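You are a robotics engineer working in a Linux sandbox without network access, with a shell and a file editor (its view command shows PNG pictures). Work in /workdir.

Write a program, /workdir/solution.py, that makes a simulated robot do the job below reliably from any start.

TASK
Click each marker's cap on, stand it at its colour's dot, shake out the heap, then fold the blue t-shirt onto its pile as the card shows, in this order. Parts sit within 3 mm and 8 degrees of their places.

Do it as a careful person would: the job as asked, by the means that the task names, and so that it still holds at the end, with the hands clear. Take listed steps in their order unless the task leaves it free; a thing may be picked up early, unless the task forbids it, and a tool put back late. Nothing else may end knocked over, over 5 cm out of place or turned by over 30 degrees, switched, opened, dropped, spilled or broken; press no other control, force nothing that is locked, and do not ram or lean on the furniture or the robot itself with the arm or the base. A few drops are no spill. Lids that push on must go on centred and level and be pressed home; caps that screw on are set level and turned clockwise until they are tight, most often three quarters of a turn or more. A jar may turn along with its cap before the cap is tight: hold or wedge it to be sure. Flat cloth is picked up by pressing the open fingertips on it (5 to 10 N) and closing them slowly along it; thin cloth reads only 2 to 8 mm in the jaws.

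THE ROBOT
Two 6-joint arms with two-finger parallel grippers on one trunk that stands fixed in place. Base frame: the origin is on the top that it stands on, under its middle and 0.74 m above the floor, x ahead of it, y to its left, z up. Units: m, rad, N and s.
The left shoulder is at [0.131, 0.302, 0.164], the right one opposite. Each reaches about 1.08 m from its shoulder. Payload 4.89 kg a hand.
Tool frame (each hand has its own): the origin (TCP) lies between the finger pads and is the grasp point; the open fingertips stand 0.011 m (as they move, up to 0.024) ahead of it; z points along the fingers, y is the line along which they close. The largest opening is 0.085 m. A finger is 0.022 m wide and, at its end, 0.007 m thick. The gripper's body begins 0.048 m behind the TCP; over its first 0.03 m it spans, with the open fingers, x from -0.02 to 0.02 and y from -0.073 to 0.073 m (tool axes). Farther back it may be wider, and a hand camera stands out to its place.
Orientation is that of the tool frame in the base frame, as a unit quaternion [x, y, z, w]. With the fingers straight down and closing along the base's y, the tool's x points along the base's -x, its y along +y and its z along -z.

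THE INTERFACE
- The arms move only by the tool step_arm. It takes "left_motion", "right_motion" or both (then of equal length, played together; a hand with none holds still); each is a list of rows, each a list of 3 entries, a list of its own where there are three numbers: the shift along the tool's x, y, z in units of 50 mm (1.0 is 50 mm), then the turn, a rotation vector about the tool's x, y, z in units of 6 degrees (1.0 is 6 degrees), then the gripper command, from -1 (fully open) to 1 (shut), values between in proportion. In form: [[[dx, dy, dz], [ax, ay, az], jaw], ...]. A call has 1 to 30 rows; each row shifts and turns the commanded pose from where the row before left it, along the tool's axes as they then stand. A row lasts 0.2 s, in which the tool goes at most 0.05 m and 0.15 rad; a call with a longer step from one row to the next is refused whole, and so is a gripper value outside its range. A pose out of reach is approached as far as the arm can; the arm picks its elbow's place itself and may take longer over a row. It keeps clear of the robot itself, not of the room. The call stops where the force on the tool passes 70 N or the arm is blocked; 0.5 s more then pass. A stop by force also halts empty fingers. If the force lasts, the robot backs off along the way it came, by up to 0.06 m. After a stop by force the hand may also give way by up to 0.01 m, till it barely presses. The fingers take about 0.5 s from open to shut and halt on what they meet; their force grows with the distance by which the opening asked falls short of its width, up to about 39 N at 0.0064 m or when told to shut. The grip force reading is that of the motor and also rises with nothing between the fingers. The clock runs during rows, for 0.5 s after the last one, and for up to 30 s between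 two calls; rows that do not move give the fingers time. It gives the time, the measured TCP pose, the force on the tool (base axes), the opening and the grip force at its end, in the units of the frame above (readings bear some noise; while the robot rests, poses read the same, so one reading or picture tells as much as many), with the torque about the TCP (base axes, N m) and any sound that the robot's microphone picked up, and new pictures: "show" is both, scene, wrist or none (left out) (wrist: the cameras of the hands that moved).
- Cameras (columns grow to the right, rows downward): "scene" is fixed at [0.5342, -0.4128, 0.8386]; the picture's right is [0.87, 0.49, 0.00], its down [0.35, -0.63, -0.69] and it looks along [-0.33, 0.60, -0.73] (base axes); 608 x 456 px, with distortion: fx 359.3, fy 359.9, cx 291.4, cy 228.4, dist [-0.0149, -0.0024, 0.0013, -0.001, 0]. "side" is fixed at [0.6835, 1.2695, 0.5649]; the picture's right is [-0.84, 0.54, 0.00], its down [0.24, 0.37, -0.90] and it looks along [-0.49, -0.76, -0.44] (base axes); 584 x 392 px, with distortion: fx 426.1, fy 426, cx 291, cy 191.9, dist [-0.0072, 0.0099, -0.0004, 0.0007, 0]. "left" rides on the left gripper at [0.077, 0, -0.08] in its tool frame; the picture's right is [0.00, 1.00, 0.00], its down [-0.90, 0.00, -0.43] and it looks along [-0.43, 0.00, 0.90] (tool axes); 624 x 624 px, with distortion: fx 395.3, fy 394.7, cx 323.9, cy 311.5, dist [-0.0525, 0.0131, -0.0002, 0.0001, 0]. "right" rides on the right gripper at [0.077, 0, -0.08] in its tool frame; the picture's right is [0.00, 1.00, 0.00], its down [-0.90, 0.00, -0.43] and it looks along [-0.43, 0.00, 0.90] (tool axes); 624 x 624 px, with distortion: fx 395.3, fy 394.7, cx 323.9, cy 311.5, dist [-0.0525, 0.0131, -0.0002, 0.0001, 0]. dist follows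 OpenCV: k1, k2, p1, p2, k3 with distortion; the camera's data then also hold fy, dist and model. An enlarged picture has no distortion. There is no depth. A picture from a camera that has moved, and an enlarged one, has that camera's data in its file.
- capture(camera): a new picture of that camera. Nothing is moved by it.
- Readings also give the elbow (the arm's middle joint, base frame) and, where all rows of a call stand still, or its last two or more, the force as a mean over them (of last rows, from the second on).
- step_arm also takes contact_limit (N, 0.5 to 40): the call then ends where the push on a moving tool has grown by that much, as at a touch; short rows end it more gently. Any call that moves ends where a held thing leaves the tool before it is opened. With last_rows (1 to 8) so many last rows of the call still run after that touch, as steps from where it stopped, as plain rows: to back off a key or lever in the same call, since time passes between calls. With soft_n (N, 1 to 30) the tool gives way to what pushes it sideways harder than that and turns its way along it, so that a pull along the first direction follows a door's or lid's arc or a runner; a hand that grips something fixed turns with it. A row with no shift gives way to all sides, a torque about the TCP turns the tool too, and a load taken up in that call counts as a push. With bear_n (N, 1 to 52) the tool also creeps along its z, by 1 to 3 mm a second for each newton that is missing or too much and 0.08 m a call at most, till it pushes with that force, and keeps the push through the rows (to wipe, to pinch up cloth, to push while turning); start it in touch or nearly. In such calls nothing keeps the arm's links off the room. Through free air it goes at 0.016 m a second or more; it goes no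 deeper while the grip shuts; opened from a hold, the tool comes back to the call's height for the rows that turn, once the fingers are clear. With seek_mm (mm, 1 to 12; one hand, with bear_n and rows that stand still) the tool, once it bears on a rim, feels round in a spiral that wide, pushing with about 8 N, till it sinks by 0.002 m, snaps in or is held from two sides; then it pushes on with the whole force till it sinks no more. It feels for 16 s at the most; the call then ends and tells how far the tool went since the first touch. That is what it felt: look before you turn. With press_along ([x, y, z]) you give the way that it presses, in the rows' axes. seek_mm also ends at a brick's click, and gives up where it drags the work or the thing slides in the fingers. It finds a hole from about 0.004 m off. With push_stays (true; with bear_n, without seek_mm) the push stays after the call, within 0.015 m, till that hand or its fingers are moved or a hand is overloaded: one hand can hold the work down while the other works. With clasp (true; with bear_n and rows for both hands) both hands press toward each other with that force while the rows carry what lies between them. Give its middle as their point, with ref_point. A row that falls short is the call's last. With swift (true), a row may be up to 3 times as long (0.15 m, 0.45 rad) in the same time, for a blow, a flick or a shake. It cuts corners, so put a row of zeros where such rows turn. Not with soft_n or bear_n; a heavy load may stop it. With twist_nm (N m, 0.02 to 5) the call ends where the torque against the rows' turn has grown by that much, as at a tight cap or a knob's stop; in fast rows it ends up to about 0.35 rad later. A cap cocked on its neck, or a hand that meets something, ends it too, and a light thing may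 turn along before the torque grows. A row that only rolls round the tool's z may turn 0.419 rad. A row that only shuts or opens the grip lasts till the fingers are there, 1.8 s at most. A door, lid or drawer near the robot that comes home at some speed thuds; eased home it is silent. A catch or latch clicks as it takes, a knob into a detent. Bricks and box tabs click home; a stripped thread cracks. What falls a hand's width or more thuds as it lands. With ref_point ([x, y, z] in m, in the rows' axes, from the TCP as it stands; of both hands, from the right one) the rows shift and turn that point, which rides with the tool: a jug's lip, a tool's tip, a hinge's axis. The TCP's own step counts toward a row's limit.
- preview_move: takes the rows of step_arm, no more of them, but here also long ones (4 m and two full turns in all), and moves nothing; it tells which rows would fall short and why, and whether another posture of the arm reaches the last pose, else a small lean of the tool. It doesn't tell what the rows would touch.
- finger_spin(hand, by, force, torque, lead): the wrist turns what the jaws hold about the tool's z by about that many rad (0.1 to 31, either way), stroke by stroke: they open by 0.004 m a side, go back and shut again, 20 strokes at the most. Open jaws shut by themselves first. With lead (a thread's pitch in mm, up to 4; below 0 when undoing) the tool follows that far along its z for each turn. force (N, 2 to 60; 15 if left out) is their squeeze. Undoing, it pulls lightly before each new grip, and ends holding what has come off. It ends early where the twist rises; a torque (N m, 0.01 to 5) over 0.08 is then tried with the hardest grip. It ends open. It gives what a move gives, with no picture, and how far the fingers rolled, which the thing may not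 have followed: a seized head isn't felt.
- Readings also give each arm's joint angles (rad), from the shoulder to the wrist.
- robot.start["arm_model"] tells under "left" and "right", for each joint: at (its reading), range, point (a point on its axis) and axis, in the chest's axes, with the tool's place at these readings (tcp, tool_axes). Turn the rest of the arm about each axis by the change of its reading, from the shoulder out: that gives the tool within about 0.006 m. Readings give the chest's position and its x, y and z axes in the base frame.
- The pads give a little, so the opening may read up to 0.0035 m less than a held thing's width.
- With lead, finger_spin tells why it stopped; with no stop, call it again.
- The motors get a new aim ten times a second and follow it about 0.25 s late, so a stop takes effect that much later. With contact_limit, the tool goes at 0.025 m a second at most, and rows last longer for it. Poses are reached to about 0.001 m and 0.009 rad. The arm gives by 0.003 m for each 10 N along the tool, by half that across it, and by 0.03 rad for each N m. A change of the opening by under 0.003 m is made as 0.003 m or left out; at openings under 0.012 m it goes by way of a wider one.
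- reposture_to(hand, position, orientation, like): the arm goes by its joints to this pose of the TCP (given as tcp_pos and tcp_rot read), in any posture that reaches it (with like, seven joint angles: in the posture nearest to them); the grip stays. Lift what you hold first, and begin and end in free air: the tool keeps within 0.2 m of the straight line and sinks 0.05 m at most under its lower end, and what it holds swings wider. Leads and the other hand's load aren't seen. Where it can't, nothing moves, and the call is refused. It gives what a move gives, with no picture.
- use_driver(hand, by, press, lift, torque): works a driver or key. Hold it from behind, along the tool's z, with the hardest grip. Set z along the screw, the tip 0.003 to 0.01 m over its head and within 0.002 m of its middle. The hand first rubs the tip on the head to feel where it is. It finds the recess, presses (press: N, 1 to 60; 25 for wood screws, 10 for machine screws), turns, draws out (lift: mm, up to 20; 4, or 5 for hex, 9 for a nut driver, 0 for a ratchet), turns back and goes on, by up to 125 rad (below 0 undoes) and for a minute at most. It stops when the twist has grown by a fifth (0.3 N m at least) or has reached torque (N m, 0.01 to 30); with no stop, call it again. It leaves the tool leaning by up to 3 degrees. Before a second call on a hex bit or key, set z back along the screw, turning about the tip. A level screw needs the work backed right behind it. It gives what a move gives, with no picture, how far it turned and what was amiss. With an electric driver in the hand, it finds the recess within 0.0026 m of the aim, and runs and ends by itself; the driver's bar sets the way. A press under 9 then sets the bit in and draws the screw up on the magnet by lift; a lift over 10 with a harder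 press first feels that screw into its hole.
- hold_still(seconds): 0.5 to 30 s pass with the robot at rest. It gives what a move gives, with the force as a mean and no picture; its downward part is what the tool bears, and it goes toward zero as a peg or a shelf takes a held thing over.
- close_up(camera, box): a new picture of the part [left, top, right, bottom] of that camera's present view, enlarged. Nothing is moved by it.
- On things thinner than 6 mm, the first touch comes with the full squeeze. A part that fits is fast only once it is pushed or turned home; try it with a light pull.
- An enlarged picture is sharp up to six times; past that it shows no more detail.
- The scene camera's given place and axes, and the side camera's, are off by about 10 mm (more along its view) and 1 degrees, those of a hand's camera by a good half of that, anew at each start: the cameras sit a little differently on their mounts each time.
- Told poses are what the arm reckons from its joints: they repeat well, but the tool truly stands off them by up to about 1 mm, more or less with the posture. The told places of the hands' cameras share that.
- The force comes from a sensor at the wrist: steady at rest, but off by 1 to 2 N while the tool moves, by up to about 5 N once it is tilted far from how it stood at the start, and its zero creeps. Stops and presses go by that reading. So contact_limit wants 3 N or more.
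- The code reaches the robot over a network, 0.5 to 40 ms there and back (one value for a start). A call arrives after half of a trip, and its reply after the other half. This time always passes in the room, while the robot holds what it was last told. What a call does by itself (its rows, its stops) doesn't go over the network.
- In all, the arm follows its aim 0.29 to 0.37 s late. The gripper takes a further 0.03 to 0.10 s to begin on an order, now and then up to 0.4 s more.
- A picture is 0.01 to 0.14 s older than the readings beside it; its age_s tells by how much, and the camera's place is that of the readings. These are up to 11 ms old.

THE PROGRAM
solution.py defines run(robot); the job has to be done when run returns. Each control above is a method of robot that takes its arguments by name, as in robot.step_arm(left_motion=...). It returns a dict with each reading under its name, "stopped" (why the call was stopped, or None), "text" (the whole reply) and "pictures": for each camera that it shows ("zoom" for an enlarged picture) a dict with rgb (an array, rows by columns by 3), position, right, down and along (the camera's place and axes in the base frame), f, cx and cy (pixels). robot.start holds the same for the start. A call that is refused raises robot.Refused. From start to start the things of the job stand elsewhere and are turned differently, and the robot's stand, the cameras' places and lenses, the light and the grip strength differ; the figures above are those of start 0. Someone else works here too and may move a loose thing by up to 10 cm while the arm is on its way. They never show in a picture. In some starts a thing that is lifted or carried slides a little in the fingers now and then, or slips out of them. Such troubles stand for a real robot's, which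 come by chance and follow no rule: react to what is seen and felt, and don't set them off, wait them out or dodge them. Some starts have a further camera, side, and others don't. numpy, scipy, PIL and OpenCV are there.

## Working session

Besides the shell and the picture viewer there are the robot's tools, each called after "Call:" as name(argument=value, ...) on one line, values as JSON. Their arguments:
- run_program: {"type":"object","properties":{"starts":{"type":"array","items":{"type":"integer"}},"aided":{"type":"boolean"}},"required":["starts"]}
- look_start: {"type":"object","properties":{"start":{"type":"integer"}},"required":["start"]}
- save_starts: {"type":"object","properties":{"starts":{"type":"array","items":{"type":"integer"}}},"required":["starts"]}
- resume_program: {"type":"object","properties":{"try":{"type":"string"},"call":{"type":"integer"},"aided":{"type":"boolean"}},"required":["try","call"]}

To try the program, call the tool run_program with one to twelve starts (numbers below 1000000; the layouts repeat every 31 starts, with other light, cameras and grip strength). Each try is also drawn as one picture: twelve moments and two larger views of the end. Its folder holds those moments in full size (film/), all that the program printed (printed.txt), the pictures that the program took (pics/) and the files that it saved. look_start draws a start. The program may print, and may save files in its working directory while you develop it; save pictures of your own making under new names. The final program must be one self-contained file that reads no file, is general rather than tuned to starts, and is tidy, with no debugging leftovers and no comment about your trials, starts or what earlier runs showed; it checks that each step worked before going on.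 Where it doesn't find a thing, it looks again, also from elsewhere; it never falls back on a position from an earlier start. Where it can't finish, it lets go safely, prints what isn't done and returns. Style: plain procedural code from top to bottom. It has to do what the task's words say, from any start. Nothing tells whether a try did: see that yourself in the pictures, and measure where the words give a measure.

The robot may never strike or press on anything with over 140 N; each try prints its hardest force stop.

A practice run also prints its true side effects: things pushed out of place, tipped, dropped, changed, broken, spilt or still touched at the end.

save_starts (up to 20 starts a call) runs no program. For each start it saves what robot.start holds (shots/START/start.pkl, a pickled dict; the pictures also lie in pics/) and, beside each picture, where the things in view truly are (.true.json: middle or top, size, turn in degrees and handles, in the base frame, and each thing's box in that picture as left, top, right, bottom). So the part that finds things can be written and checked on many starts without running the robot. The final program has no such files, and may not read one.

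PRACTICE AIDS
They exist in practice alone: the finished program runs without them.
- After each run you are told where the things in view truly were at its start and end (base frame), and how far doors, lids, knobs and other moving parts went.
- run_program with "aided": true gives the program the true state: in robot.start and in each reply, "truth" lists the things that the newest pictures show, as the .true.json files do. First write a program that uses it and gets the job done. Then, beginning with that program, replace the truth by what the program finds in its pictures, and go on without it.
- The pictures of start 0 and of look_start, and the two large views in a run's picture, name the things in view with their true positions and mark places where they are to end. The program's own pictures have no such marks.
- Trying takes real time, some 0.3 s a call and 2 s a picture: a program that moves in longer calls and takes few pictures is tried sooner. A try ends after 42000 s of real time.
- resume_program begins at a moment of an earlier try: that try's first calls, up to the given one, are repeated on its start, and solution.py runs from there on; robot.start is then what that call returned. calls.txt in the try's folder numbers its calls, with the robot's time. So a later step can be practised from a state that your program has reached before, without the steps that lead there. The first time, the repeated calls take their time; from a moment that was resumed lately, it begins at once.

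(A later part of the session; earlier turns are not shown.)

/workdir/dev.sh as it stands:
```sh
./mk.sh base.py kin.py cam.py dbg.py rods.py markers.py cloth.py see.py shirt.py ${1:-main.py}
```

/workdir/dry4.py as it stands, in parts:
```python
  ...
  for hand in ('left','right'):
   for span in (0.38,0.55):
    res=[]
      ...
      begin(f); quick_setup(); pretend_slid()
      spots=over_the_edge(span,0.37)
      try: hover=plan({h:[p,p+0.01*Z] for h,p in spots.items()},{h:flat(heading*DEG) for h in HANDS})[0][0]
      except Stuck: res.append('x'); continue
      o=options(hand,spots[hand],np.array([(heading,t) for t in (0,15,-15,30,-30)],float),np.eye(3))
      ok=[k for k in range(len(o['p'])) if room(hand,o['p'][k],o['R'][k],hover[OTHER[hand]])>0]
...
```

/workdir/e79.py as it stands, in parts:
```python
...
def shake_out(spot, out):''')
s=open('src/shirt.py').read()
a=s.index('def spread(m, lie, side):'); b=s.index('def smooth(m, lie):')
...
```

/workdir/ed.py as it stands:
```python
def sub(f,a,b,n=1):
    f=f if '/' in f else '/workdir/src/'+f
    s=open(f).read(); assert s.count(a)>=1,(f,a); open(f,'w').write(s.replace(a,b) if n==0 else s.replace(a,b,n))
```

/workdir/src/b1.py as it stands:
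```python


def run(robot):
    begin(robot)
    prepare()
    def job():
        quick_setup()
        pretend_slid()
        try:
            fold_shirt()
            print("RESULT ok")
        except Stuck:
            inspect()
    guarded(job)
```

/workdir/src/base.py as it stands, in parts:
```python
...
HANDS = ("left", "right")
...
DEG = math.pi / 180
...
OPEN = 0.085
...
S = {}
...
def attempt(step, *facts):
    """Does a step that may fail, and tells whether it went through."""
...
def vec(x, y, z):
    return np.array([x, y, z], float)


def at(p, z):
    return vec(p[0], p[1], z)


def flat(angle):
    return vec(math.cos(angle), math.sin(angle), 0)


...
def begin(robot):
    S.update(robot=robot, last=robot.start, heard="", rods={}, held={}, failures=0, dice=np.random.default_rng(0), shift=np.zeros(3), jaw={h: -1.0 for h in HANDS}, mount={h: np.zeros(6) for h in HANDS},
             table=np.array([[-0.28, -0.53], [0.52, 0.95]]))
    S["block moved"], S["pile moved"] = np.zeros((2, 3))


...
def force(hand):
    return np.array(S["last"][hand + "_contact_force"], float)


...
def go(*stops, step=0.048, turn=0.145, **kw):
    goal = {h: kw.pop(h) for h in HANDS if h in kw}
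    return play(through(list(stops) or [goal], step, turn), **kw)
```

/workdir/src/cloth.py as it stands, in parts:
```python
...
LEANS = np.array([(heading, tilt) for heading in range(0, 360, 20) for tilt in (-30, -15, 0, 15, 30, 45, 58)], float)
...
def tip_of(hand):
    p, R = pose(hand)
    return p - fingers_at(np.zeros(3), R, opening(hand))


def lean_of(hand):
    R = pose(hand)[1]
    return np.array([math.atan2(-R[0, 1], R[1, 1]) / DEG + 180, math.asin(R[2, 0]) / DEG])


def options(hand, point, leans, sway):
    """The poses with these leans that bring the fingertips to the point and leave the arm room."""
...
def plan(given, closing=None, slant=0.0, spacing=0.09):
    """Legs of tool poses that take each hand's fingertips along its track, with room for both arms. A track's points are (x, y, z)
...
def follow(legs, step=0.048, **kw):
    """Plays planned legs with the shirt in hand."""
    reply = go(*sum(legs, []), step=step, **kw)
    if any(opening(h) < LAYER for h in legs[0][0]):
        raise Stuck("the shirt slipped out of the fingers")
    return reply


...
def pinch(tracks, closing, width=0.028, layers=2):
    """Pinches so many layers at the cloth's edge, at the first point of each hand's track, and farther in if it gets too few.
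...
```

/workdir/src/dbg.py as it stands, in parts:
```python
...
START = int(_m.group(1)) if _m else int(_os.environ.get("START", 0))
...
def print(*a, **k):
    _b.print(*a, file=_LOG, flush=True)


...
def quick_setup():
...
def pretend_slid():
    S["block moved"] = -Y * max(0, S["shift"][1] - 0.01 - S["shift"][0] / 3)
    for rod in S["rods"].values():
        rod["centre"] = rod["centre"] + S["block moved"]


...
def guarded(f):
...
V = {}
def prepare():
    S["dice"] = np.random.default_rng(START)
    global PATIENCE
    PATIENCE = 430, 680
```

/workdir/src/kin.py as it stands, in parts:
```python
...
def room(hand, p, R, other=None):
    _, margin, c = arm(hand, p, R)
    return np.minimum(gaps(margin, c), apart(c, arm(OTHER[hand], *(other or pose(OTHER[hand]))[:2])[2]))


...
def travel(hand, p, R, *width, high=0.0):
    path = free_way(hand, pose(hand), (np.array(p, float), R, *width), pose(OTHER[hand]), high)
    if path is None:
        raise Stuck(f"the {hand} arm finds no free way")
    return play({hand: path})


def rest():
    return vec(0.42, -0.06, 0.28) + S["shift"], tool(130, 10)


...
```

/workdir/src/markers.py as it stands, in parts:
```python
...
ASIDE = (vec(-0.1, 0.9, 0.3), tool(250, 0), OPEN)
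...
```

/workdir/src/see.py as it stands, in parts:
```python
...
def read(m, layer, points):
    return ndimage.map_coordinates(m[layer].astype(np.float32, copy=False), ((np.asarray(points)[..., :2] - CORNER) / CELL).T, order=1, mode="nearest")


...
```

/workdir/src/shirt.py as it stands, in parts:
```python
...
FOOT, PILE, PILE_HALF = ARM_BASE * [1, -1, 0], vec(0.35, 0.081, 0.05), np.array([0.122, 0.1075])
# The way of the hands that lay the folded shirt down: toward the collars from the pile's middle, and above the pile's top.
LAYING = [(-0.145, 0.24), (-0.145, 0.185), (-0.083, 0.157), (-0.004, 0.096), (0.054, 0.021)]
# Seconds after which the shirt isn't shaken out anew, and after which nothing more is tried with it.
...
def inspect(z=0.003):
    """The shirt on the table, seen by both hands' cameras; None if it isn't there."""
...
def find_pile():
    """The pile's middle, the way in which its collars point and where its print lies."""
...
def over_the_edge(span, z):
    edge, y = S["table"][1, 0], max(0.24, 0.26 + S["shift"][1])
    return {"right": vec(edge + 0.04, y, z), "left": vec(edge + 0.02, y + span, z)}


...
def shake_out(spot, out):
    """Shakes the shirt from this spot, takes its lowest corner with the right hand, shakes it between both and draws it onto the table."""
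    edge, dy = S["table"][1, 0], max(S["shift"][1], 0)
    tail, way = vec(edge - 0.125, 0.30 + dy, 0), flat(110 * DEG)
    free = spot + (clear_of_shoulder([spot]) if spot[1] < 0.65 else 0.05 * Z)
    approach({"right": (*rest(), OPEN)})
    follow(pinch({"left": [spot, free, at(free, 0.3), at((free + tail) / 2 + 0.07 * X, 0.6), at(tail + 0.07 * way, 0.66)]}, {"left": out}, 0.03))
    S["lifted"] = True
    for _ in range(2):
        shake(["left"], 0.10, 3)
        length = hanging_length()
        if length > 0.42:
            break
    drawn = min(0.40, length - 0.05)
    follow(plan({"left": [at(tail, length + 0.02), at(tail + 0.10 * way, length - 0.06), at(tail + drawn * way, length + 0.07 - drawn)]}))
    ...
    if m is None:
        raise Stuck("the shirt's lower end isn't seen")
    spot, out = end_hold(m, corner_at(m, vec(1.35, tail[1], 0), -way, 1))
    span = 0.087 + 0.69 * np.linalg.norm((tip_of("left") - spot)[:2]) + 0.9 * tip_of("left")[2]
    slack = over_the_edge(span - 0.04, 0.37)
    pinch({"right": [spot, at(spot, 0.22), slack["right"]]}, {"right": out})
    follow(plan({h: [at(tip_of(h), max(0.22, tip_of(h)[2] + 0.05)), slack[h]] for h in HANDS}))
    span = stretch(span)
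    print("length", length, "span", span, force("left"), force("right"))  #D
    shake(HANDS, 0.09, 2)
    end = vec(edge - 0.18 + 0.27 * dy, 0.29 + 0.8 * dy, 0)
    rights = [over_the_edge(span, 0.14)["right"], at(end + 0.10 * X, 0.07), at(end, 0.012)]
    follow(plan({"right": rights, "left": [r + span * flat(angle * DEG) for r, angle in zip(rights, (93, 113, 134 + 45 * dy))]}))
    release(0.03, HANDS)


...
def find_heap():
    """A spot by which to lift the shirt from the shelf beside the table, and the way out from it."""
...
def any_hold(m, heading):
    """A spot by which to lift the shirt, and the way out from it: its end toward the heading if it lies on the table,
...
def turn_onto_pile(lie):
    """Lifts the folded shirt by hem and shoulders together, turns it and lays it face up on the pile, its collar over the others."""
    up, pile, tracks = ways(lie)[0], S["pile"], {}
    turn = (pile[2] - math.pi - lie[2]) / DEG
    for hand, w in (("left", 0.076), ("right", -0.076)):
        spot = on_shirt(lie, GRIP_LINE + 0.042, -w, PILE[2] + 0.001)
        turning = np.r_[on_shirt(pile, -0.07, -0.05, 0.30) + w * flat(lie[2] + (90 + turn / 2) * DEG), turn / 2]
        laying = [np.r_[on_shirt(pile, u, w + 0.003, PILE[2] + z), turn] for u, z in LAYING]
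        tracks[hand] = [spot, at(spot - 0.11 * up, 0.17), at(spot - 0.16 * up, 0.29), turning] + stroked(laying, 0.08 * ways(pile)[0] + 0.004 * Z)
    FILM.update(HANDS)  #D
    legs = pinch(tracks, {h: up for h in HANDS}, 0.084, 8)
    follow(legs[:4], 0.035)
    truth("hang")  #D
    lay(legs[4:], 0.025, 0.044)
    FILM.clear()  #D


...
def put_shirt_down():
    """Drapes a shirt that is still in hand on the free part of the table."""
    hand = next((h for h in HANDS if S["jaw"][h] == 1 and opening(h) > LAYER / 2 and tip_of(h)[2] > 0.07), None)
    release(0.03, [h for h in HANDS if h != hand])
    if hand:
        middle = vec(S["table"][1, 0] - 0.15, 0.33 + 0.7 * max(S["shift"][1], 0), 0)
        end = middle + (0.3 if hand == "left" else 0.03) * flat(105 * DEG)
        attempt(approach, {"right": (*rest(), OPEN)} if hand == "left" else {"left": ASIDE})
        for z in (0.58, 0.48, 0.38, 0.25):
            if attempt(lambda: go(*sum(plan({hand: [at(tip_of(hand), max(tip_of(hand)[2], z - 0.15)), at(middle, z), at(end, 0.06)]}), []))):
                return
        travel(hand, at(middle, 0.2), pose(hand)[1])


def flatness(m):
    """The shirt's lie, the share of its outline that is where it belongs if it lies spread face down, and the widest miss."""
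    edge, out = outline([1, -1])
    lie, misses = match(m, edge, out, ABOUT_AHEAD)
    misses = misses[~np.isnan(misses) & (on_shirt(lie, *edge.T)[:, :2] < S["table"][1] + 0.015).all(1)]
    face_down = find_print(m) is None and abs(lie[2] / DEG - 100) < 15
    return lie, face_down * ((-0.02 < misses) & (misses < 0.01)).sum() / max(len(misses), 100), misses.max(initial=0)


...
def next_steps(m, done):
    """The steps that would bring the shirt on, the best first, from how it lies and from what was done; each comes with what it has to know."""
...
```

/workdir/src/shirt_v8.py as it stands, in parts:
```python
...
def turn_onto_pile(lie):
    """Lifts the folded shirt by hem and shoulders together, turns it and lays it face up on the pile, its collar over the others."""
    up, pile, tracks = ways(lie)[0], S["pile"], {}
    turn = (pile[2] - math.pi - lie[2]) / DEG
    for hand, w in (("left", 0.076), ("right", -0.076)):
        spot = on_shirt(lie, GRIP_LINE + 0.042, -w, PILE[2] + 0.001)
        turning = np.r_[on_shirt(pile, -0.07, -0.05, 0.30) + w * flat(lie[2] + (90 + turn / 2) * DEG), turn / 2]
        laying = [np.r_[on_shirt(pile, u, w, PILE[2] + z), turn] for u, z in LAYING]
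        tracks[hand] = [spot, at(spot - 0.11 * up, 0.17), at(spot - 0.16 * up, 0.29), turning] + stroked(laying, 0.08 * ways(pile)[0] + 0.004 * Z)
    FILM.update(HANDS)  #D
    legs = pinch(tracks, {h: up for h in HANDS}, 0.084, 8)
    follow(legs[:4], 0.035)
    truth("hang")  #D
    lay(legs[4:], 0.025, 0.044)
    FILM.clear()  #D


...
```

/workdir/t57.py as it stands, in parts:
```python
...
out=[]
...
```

View /workdir/tmp/a.png

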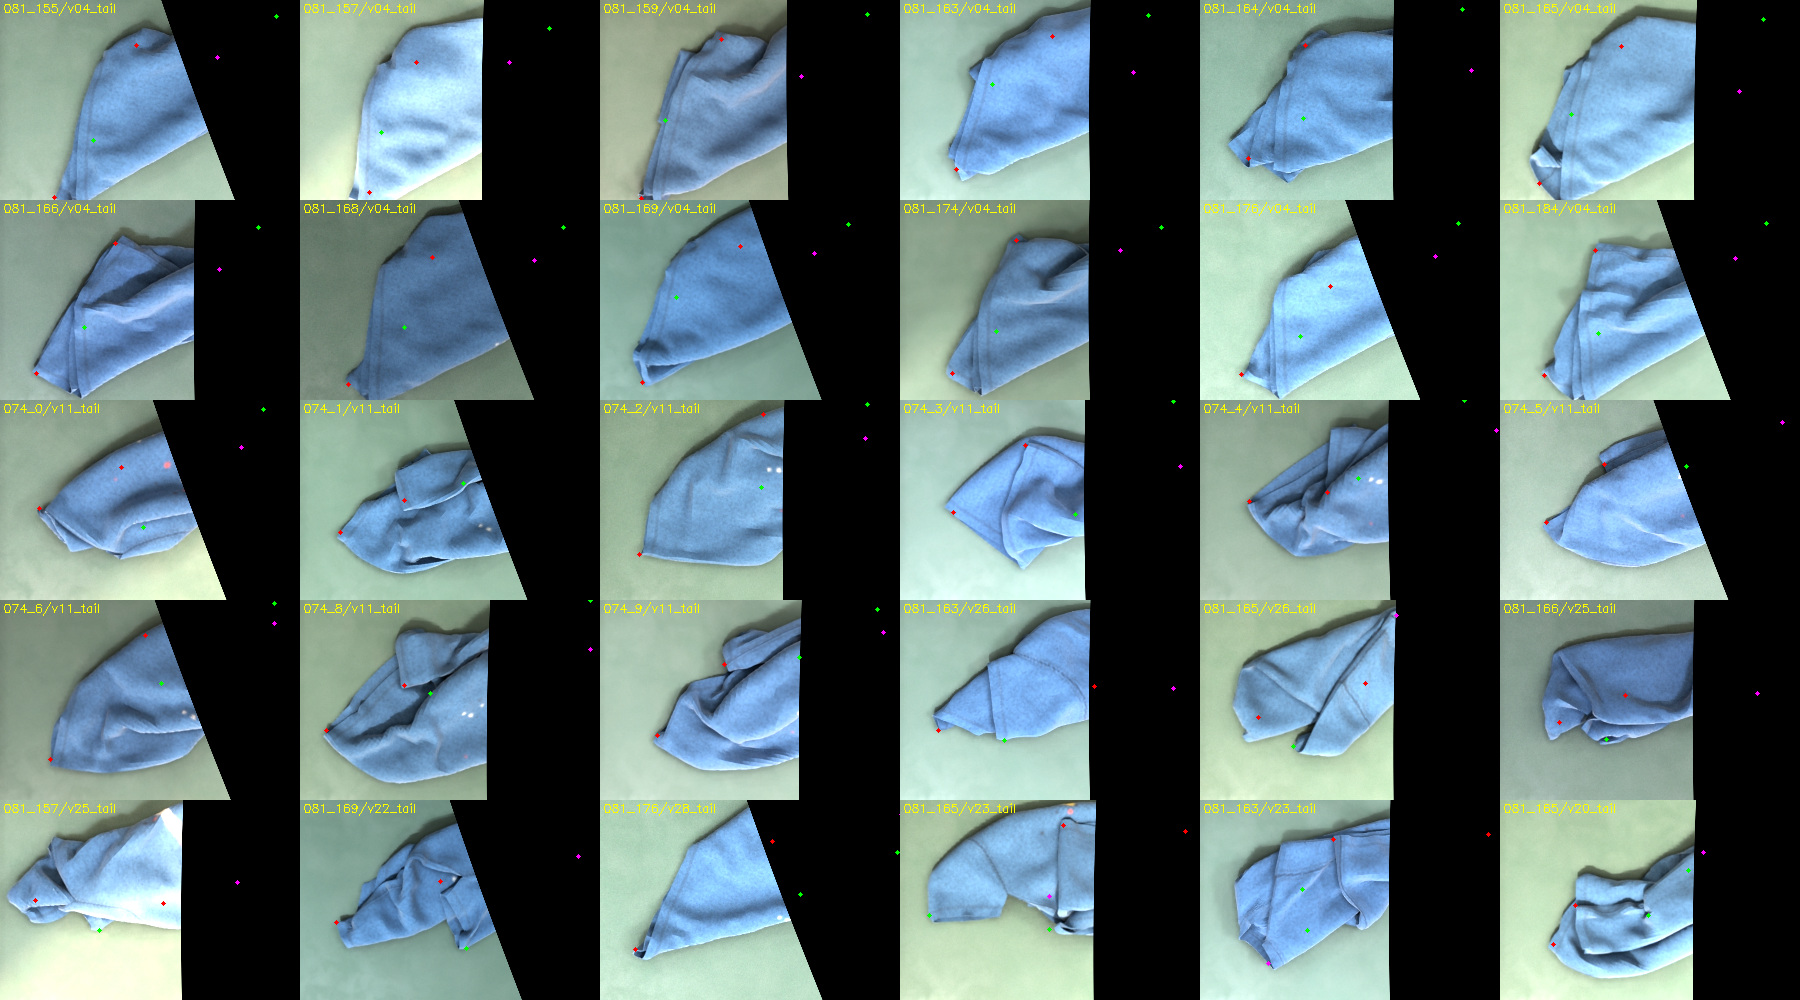

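```bash
cd /workdir && cat > e_.py <<'E'
from ed import sub
f='shirt.py'
sub(f,'''LAYING = [(-0.145, 0.24), (-0.145, 0.185), (-0.083, 0.157), (-0.004, 0.096), (0.054, 0.021)]''','''LAYING = [(-0.143, 0.24), (-0.143, 0.185), (-0.081, 0.157), (-0.002, 0.096), (0.056, 0.021)]''')
sub(f,'''u, w + 0.003, PILE''','''u, w, PILE''')
sub(f,'''    tail, way = vec(edge - 0.125, 0.30 + dy, 0), flat(110 * DEG)
''','''    tail, way = vec(edge - 0.105, 0.30 + dy, 0), flat(110 * DEG)
    turn = (V["facing"] - math.atan2(out[1], out[0]) / DEG + 180) % 360 - 180
''')
sub(f,'''    follow(pinch({"left": [spot, free, at(free, 0.3), at((free + tail) / 2 + 0.07 * X, 0.6), at(tail + 0.07 * way, 0.66)]}, {"left": out}, 0.03))''',
'''    turning = [np.r_[at((free + tail) / 2 + 0.07 * X, 0.6), turn / 2], np.r_[at(tail + 0.07 * way, 0.66), turn]]
    follow(pinch({"left": [spot, free, at(free, 0.3), *turning]}, {"left": out}, 0.03))
    print("turn", turn, lean_of("left"))  #D''')
sub(f,'''    print("length", length, "span", span, force("left"), force("right"))  #D''','''    print("length", length, "span", span, force("left"), force("right"), lean_of("left"), lean_of("right"))  #D''')
s=open('src/shirt.py').read()
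a,b=s.index('        middle = vec(S["table"][1, 0] - 0.15'),s.index('def flatness')
s=s[:a]+'''        middle = vec(S["table"][1, 0] - 0.18, 0.33 + 0.7 * max(S["shift"][1], 0) * (hand == "left"), 0)
        attempt(approach, {"right": (*rest(), OPEN)} if hand == "left" else {"left": ASIDE})
        above = options(hand, at(middle, 0.52), LEANS, np.eye(3))
        roomy = np.argsort(-room(hand, above["p"], above["R"]))[:12:3]
        any(attempt(lambda: travel(hand, above["p"][k], above["R"][k], high=0.3)) for k in roomy)
        go(*plan({hand: [at(middle, 0.06) + (0.3 if hand == "left" else 0.04) * flat(100 * DEG)]})[0])


'''+s[b:]
open('src/shirt.py','w').write(s)
sub('dbg.py','V = {}','V = {"facing": float(_os.environ.get("FACING", 75))}')
E
python e_.py && ./dev.sh b1.py && python - <<'E'
s=open('/workdir/dry4.py').read()
s=s.replace('''      o=options(''','''      if hand=='right': hover['left']=ASIDE[:2]
      o=options(''').replace("(0,15,-15,30,-30)","(0,15,-15,30,-30,45)").replace("for span in (0.38,0.55):","for span in (0.38,0.55,0):").replace("spots=over_the_edge(span,0.37)","spots=over_the_edge(span,0.37 if span>0.4 else 0.14) if span else {'left':vec(0.27,-0.2,0.15)+S['shift'],'right':vec(0.44,-0.2,0.15)+S['shift']}")
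open('/workdir/dry4.py','w').write(s)
E
(timeout 550 python dry4.py 4 > /tmp/d1.txt 2>&1 & timeout 550 python dry4.py 13 3 > /tmp/d2.txt 2>&1; wait); cat /tmp/d1.txt /tmp/d2.txt | cut -c1-250
```

```text
4 left 0.38 0:0[0.29 0.7  0.06] - 90:0[0.29 0.7  0.06] 135:0[0.29 0.7  0.06] 180:0[0.29 0.7  0.06] 225:0[0.29 0.7  0.06] 270:0[0.29 0.7  0.06] 315:0[0.29 0.7  0.06]
4 left 0.55 0:0[0.29 0.7  0.06] 45:0[0.29 0.7  0.06] 90:0[0.29 0.7  0.06] 135:0[0.29 0.7  0.06] 180:0[0.29 0.7  0.06] 225:0[0.29 0.7  0.06] 270:0[0.29 0.7  0.06] 315:0[0.29 0.7  0.06]
4 left 0 0:0[0.29 0.7  0.06] 45:4[0.29 0.7  0.06] 90:5[0.29 0.7  0.06] 135:1[0.29 0.7  0.06] 180:5[0.29 0.7  0.06] 225:4[0.29 0.7  0.06] 270:1[0.29 0.7  0.06] 315:1[0.29 0.7  0.06]
4 right 0.38 0:0[0.33 0.37 0.06] - 90:4[0.33 0.37 0.06] - 180:0[0.33 0.37 0.06] 225:4[0.33 0.37 0.06] 270:4[0.33 0.37 0.06] -
4 right 0.55 - - 90:0[0.33 0.37 0.06] - - - - -
4 right 0 0:0[0.33 0.37 0.06] 45:0[0.33 0.37 0.06] 90:0[0.33 0.37 0.06] 135:0[0.33 0.37 0.06] 180:0[0.33 0.37 0.06] 225:0[0.33 0.37 0.06] 270:0[0.33 0.37 0.06] 315:0[0.33 0.37 0.06]
!! call 5 (13 rows) close {('left', 'gaps'): (0.004, 2)} {'left': [0.34, 0.32, 0.54]}
13 left 0.38 0:0[0.29 0.63 0.06] 45:0[0.29 0.63 0.06] 90:0[0.29 0.63 0.06] 135:0[0.29 0.63 0.06] 180:0[0.29 0.63 0.06] 225:0[0.29 0.63 0.06] 270:0[0.29 0.63 0.06] 315:0[0.29 0.63 0.06]
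13 left 0.55 0:0[0.29 0.63 0.06] - 90:0[0.29 0.63 0.06] 135:0[0.29 0.63 0.06] 180:0[0.29 0.63 0.06] 225:0[0.29 0.63 0.06] 270:0[0.29 0.63 0.06] 315:0[0.29 0.63 0.06]
!! call 3 (4 rows) close {('right', 'other'): (0.0, 0)} {'right': [0.44, -0.3, 0.18]}
!! call 4 (19 rows) close {('right', 'other'): (-0.001, 16)} {'right': [0.42, -0.16, 0.28]}
13 left 0 0:4[0.29 0.63 0.06] 45:5[0.29 0.63 0.06] 90:1[0.29 0.63 0.06] 135:5[0.29 0.63 0.06] 180:4[0.29 0.63 0.06] 225:5[0.29 0.63 0.06] 270:1[0.29 0.63 0.06] 315:5[0.29 0.63 0.06]
13 right 0.38 0:4[0.33 0.37 0.06] - 90:4[0.33 0.37 0.06] 135:4[0.33 0.37 0.06] 180:4[0.33 0.37 0.06] 225:4[0.33 0.37 0.06] 270:4[0.33 0.37 0.06] 315:4[0.33 0.37 0.06]
13 right 0.55 0:0[0.33 0.37 0.06] - 90:0[0.33 0.37 0.06] - 180:0[0.33 0.37 0.06] 225:0[0.33 0.37 0.06] 270:0[0.33 0.37 0.06] -
13 right 0 - 45:0[0.33 0.37 0.06] 90:0[0.33 0.37 0.06] 135:0[0.33 0.37 0.06] 180:0[0.33 0.37 0.06] 225:0[0.33 0.37 0.06] 270:0[0.33 0.37 0.06] 315:0[0.33 0.37 0.06]
3 left 0.38 0:0[0.34 0.66 0.06] - 90:0[0.34 0.66 0.06] 135:0[0.34 0.66 0.06] 180:0[0.34 0.66 0.06] 225:0[0.34 0.66 0.06] 270:0[0.34 0.66 0.06] 315:0[0.34 0.66 0.06]
3 left 0.55 0:0[0.34 0.66 0.06] - 90:0[0.34 0.66 0.06] 135:0[0.34 0.66 0.06] 180:0[0.34 0.66 0.06] 225:0[0.34 0.66 0.06] 270:0[0.34 0.66 0.06] 315:0[0.34 0.66 0.06]
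3 left 0 0:0[0.34 0.66 0.06] 45:4[0.34 0.66 0.06] 90:5[0.34 0.66 0.06] 135:5[0.34 0.66 0.06] 180:0[0.34 0.66 0.06] 225:4[0.34 0.66 0.06] 270:1[0.34 0.66 0.06] 315:0[0.34 0.66 0.06]
3 right 0.38 0:4[0.38 0.37 0.06] - 90:4[0.38 0.37 0.06] - 180:4[0.38 0.37 0.06] 225:0[0.38 0.37 0.06] 270:4[0.38 0.37 0.06] -
3 right 0.55 0:0[0.38 0.37 0.06] - 90:0[0.38 0.37 0.06] - - 225:0[0.38 0.37 0.06] - -
3 right 0 0:0[0.38 0.37 0.06] 45:0[0.38 0.37 0.06] 90:0[0.38 0.37 0.06] 135:0[0.38 0.37 0.06] 180:0[0.38 0.37 0.06] 225:0[0.38 0.37 0.06] 270:0[0.38 0.37 0.06] 315:0[0.38 0.37 0.06]
```

```bash
cd /workdir && cat > e_.py <<'E'
s=open('src/shirt.py').read()
a,b=s.index('        middle = vec(S["table"][1, 0] - 0.18'),s.index('def flatness')
s=s[:a]+'''        middle = vec(S["table"][1, 0] - 0.18, 0.33 + 0.7 * max(S["shift"][1], 0) if hand == "left" else 0.3, 0)
        end = middle + (0.3 * flat(100 * DEG) if hand == "left" else vec(-0.07, 0.05, 0))
        attempt(approach, {"right": (*rest(), OPEN)} if hand == "left" else {"left": ASIDE})
        for z, lifted in itertools.product((0.56, 0.46, 0.36, 0.2), (0.3, 0)):
            if attempt(lambda: go(*sum(plan({hand: [at(tip_of(hand), max(tip_of(hand)[2], lifted)), at(middle, z), at(end, 0.06)]}), []))):
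                return


'''+s[b:]
open('src/shirt.py','w').write(s)
E
python e_.py && ./dev.sh b1.py && (timeout 550 python dry4.py 4 > /tmp/d1.txt 2>&1 & timeout 550 python dry4.py 13 3 > /tmp/d2.txt 2>&1; wait); cat /tmp/d1.txt /tmp/d2.txt | sed 's/\[[^]]*\]//g' | cut -c1-250
cat > src/b5.py <<'E'


ORDER = [186 + k for k in (4, 8, 9, 10, 11, 19, 22, 23, 13, 2, 0, 1)]


def run(robot):
    begin(robot)
    prepare()
    n = ORDER.index(START) if START in ORDER else int(_os.environ.get("N", 0))
    def one(step, *facts):
        S["tag"] = {shake_out: "diag", spread: "flat"}[step]
        if not attempt(step, *facts):
            S["tag"] = "stuck"
            attempt(put_shirt_down)
            attempt(release, 0.04, HANDS)
        return inspect()
    def job():
        quick_setup()
        pretend_slid()
        find_pile()
        V["facing"] = (35, 75)[n % 2]
        m = one(shake_out, *find_heap())
        for k in range(4):
            V["facing"] = (125, 75)[n // 2 % 2]
            found = next((f for f in next_steps(m, []) if f[0] in (spread, shake_out)), None)
            m = one(*(found if found and k != 1 else (shake_out, *any_hold(m, 310))))
        next(next_steps(m, []), None)
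    guarded(job)
E
./dev.sh b5.py; (N=0 timeout 500 python dry2.py 4 13 > /tmp/d1.txt 2>&1 & N=3 timeout 500 python dry2.py 4 3 > /tmp/d2.txt 2>&1; wait); grep '!!' /tmp/d1.txt /tmp/d2.txt | cut -d: -f2- | cut -c1-110
```

```text
4 left 0.38 0:0 - 90:0 135:0 180:0 225:0 270:0 315:0
4 left 0.55 0:0 45:0 90:0 135:0 180:0 225:0 270:0 315:0
4 left 0 0:0 45:0 90:1 135:1 180:1 225:0 270:1 315:1
4 right 0.38 0:0 - 90:0 - 180:0 225:0 270:0 -
4 right 0.55 - - 90:0 - - - - -
4 right 0 0:0 45:0 90:0 135:0 180:0 225:0 270:0 315:0
13 left 0.38 0:0 45:0 90:0 135:0 180:0 225:0 270:0 315:0
13 left 0.55 0:0 - 90:0 135:0 180:0 225:0 270:0 315:0
!! call 3 (4 rows) close {('right', 'other'): (0.0, 0)} {'right': }
!! call 4 (19 rows) close {('right', 'other'): (-0.001, 16)} {'right': }
13 left 0 0:0 45:1 90:1 135:1 180:0 225:1 270:1 315:1
13 right 0.38 0:0 - 90:0 135:0 180:0 225:0 270:0 315:0
13 right 0.55 0:0 - 90:0 - 180:0 225:0 270:0 -
13 right 0 - 45:0 90:0 135:0 180:0 225:0 270:0 315:0
3 left 0.38 0:0 - 90:0 135:0 180:0 225:0 270:0 315:0
3 left 0.55 0:0 - 90:0 135:0 180:0 225:0 270:0 315:0
3 left 0 0:0 45:0 90:2 135:1 180:0 225:0 270:1 315:0
3 right 0.38 0:0 - 90:0 - 180:2 225:2 270:2 -
3 right 0.55 0:0 - 90:0 - - 225:2 - -
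3 right 0 0:0 45:0 90:0 135:0 180:0 225:0 270:0 315:0
!! start 4
!! heap pinch l[286.  -0.] cost 1
!! tail pinch r[236. -30.] cost 15
!! diag pinch r[84. 30.] l[229.  15.] cost 115
!! call 48 (8 rows) close {('right', 'gaps'): (0.004, 4)} {'left': [-0.03, 0.68, 0.1], 'right': [0.17, 0.35, 0
!! flat pinch l[54.  0.] cost 1
!! tail pinch r[236. -30.] cost 15
!! diag pinch r[84. 30.] l[229.  15.] cost 115
!! call 95 (8 rows) close {('right', 'gaps'): (0.004, 4)} {'left': [-0.03, 0.68, 0.1], 'right': [0.17, 0.35, 0
!! flat pinch r[106.  30.] l[251.  15.] cost 117
!! call 110 (8 rows) close {('right', 'gaps'): (0.004, 4)} {'left': [-0.02, 0.66, 0.1], 'right': [0.17, 0.35, 
!! time 255.9
!! start 13
!! heap pinch l[286.   0.] cost 1
!! tail pinch r[236. -15.] cost 1
!! diag pinch r[78. -0.] l[223.   0.] cost 21
!! flat pinch l[191.  15.] cost 6
!! tail pinch r[236. -15.] cost 2
!! diag pinch r[78.  0.] l[223.   0.] cost 21
!! flat pinch r[100.  15.] l[245.  15.] cost 20
!! time 255.1
!! start 4
!! heap pinch l[286.  -0.] cost 1
!! tail pinch r[236. -30.] cost 15
!! diag pinch r[84. 30.] l[229.  15.] cost 115
!! call 47 (8 rows) close {('right', 'gaps'): (0.004, 4)} {'left': [-0.03, 0.68, 0.1], 'right': [0.17, 0.35, 0
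!! flat pinch l[54.  0.] cost 1
!! tail pinch r[236. -30.] cost 15
!! diag pinch r[84. 30.] l[229.  15.] cost 115
!! call 94 (8 rows) close {('right', 'gaps'): (0.004, 4)} {'left': [-0.03, 0.68, 0.1], 'right': [0.17, 0.35, 0
!! flat pinch r[106.  30.] l[251.  15.] cost 117
!! call 109 (8 rows) close {('right', 'gaps'): (0.004, 4)} {'left': [-0.02, 0.66, 0.1], 'right': [0.17, 0.35, 
!! time 255.4
!! start 3
!! heap pinch l[279.   0.] cost 1
!! tail pinch r[236. -15.] cost 4
!! call 28 (5 rows) close {('left', 'gaps'): (0.002, 4)} {'left': [0.09, 0.63, 0.09], 'right': [0.41, 0.33, 0.
!! diag pinch r[81. 15.] l[226.  15.] cost 27
!! flat pinch l[196.  15.] cost 2
!! tail pinch r[236. -15.] cost 5
!! diag pinch r[81. 15.] l[226.  15.] cost 27
!! flat pinch r[106.  30.] l[251.  15.] cost 29
!! time 228.2
```

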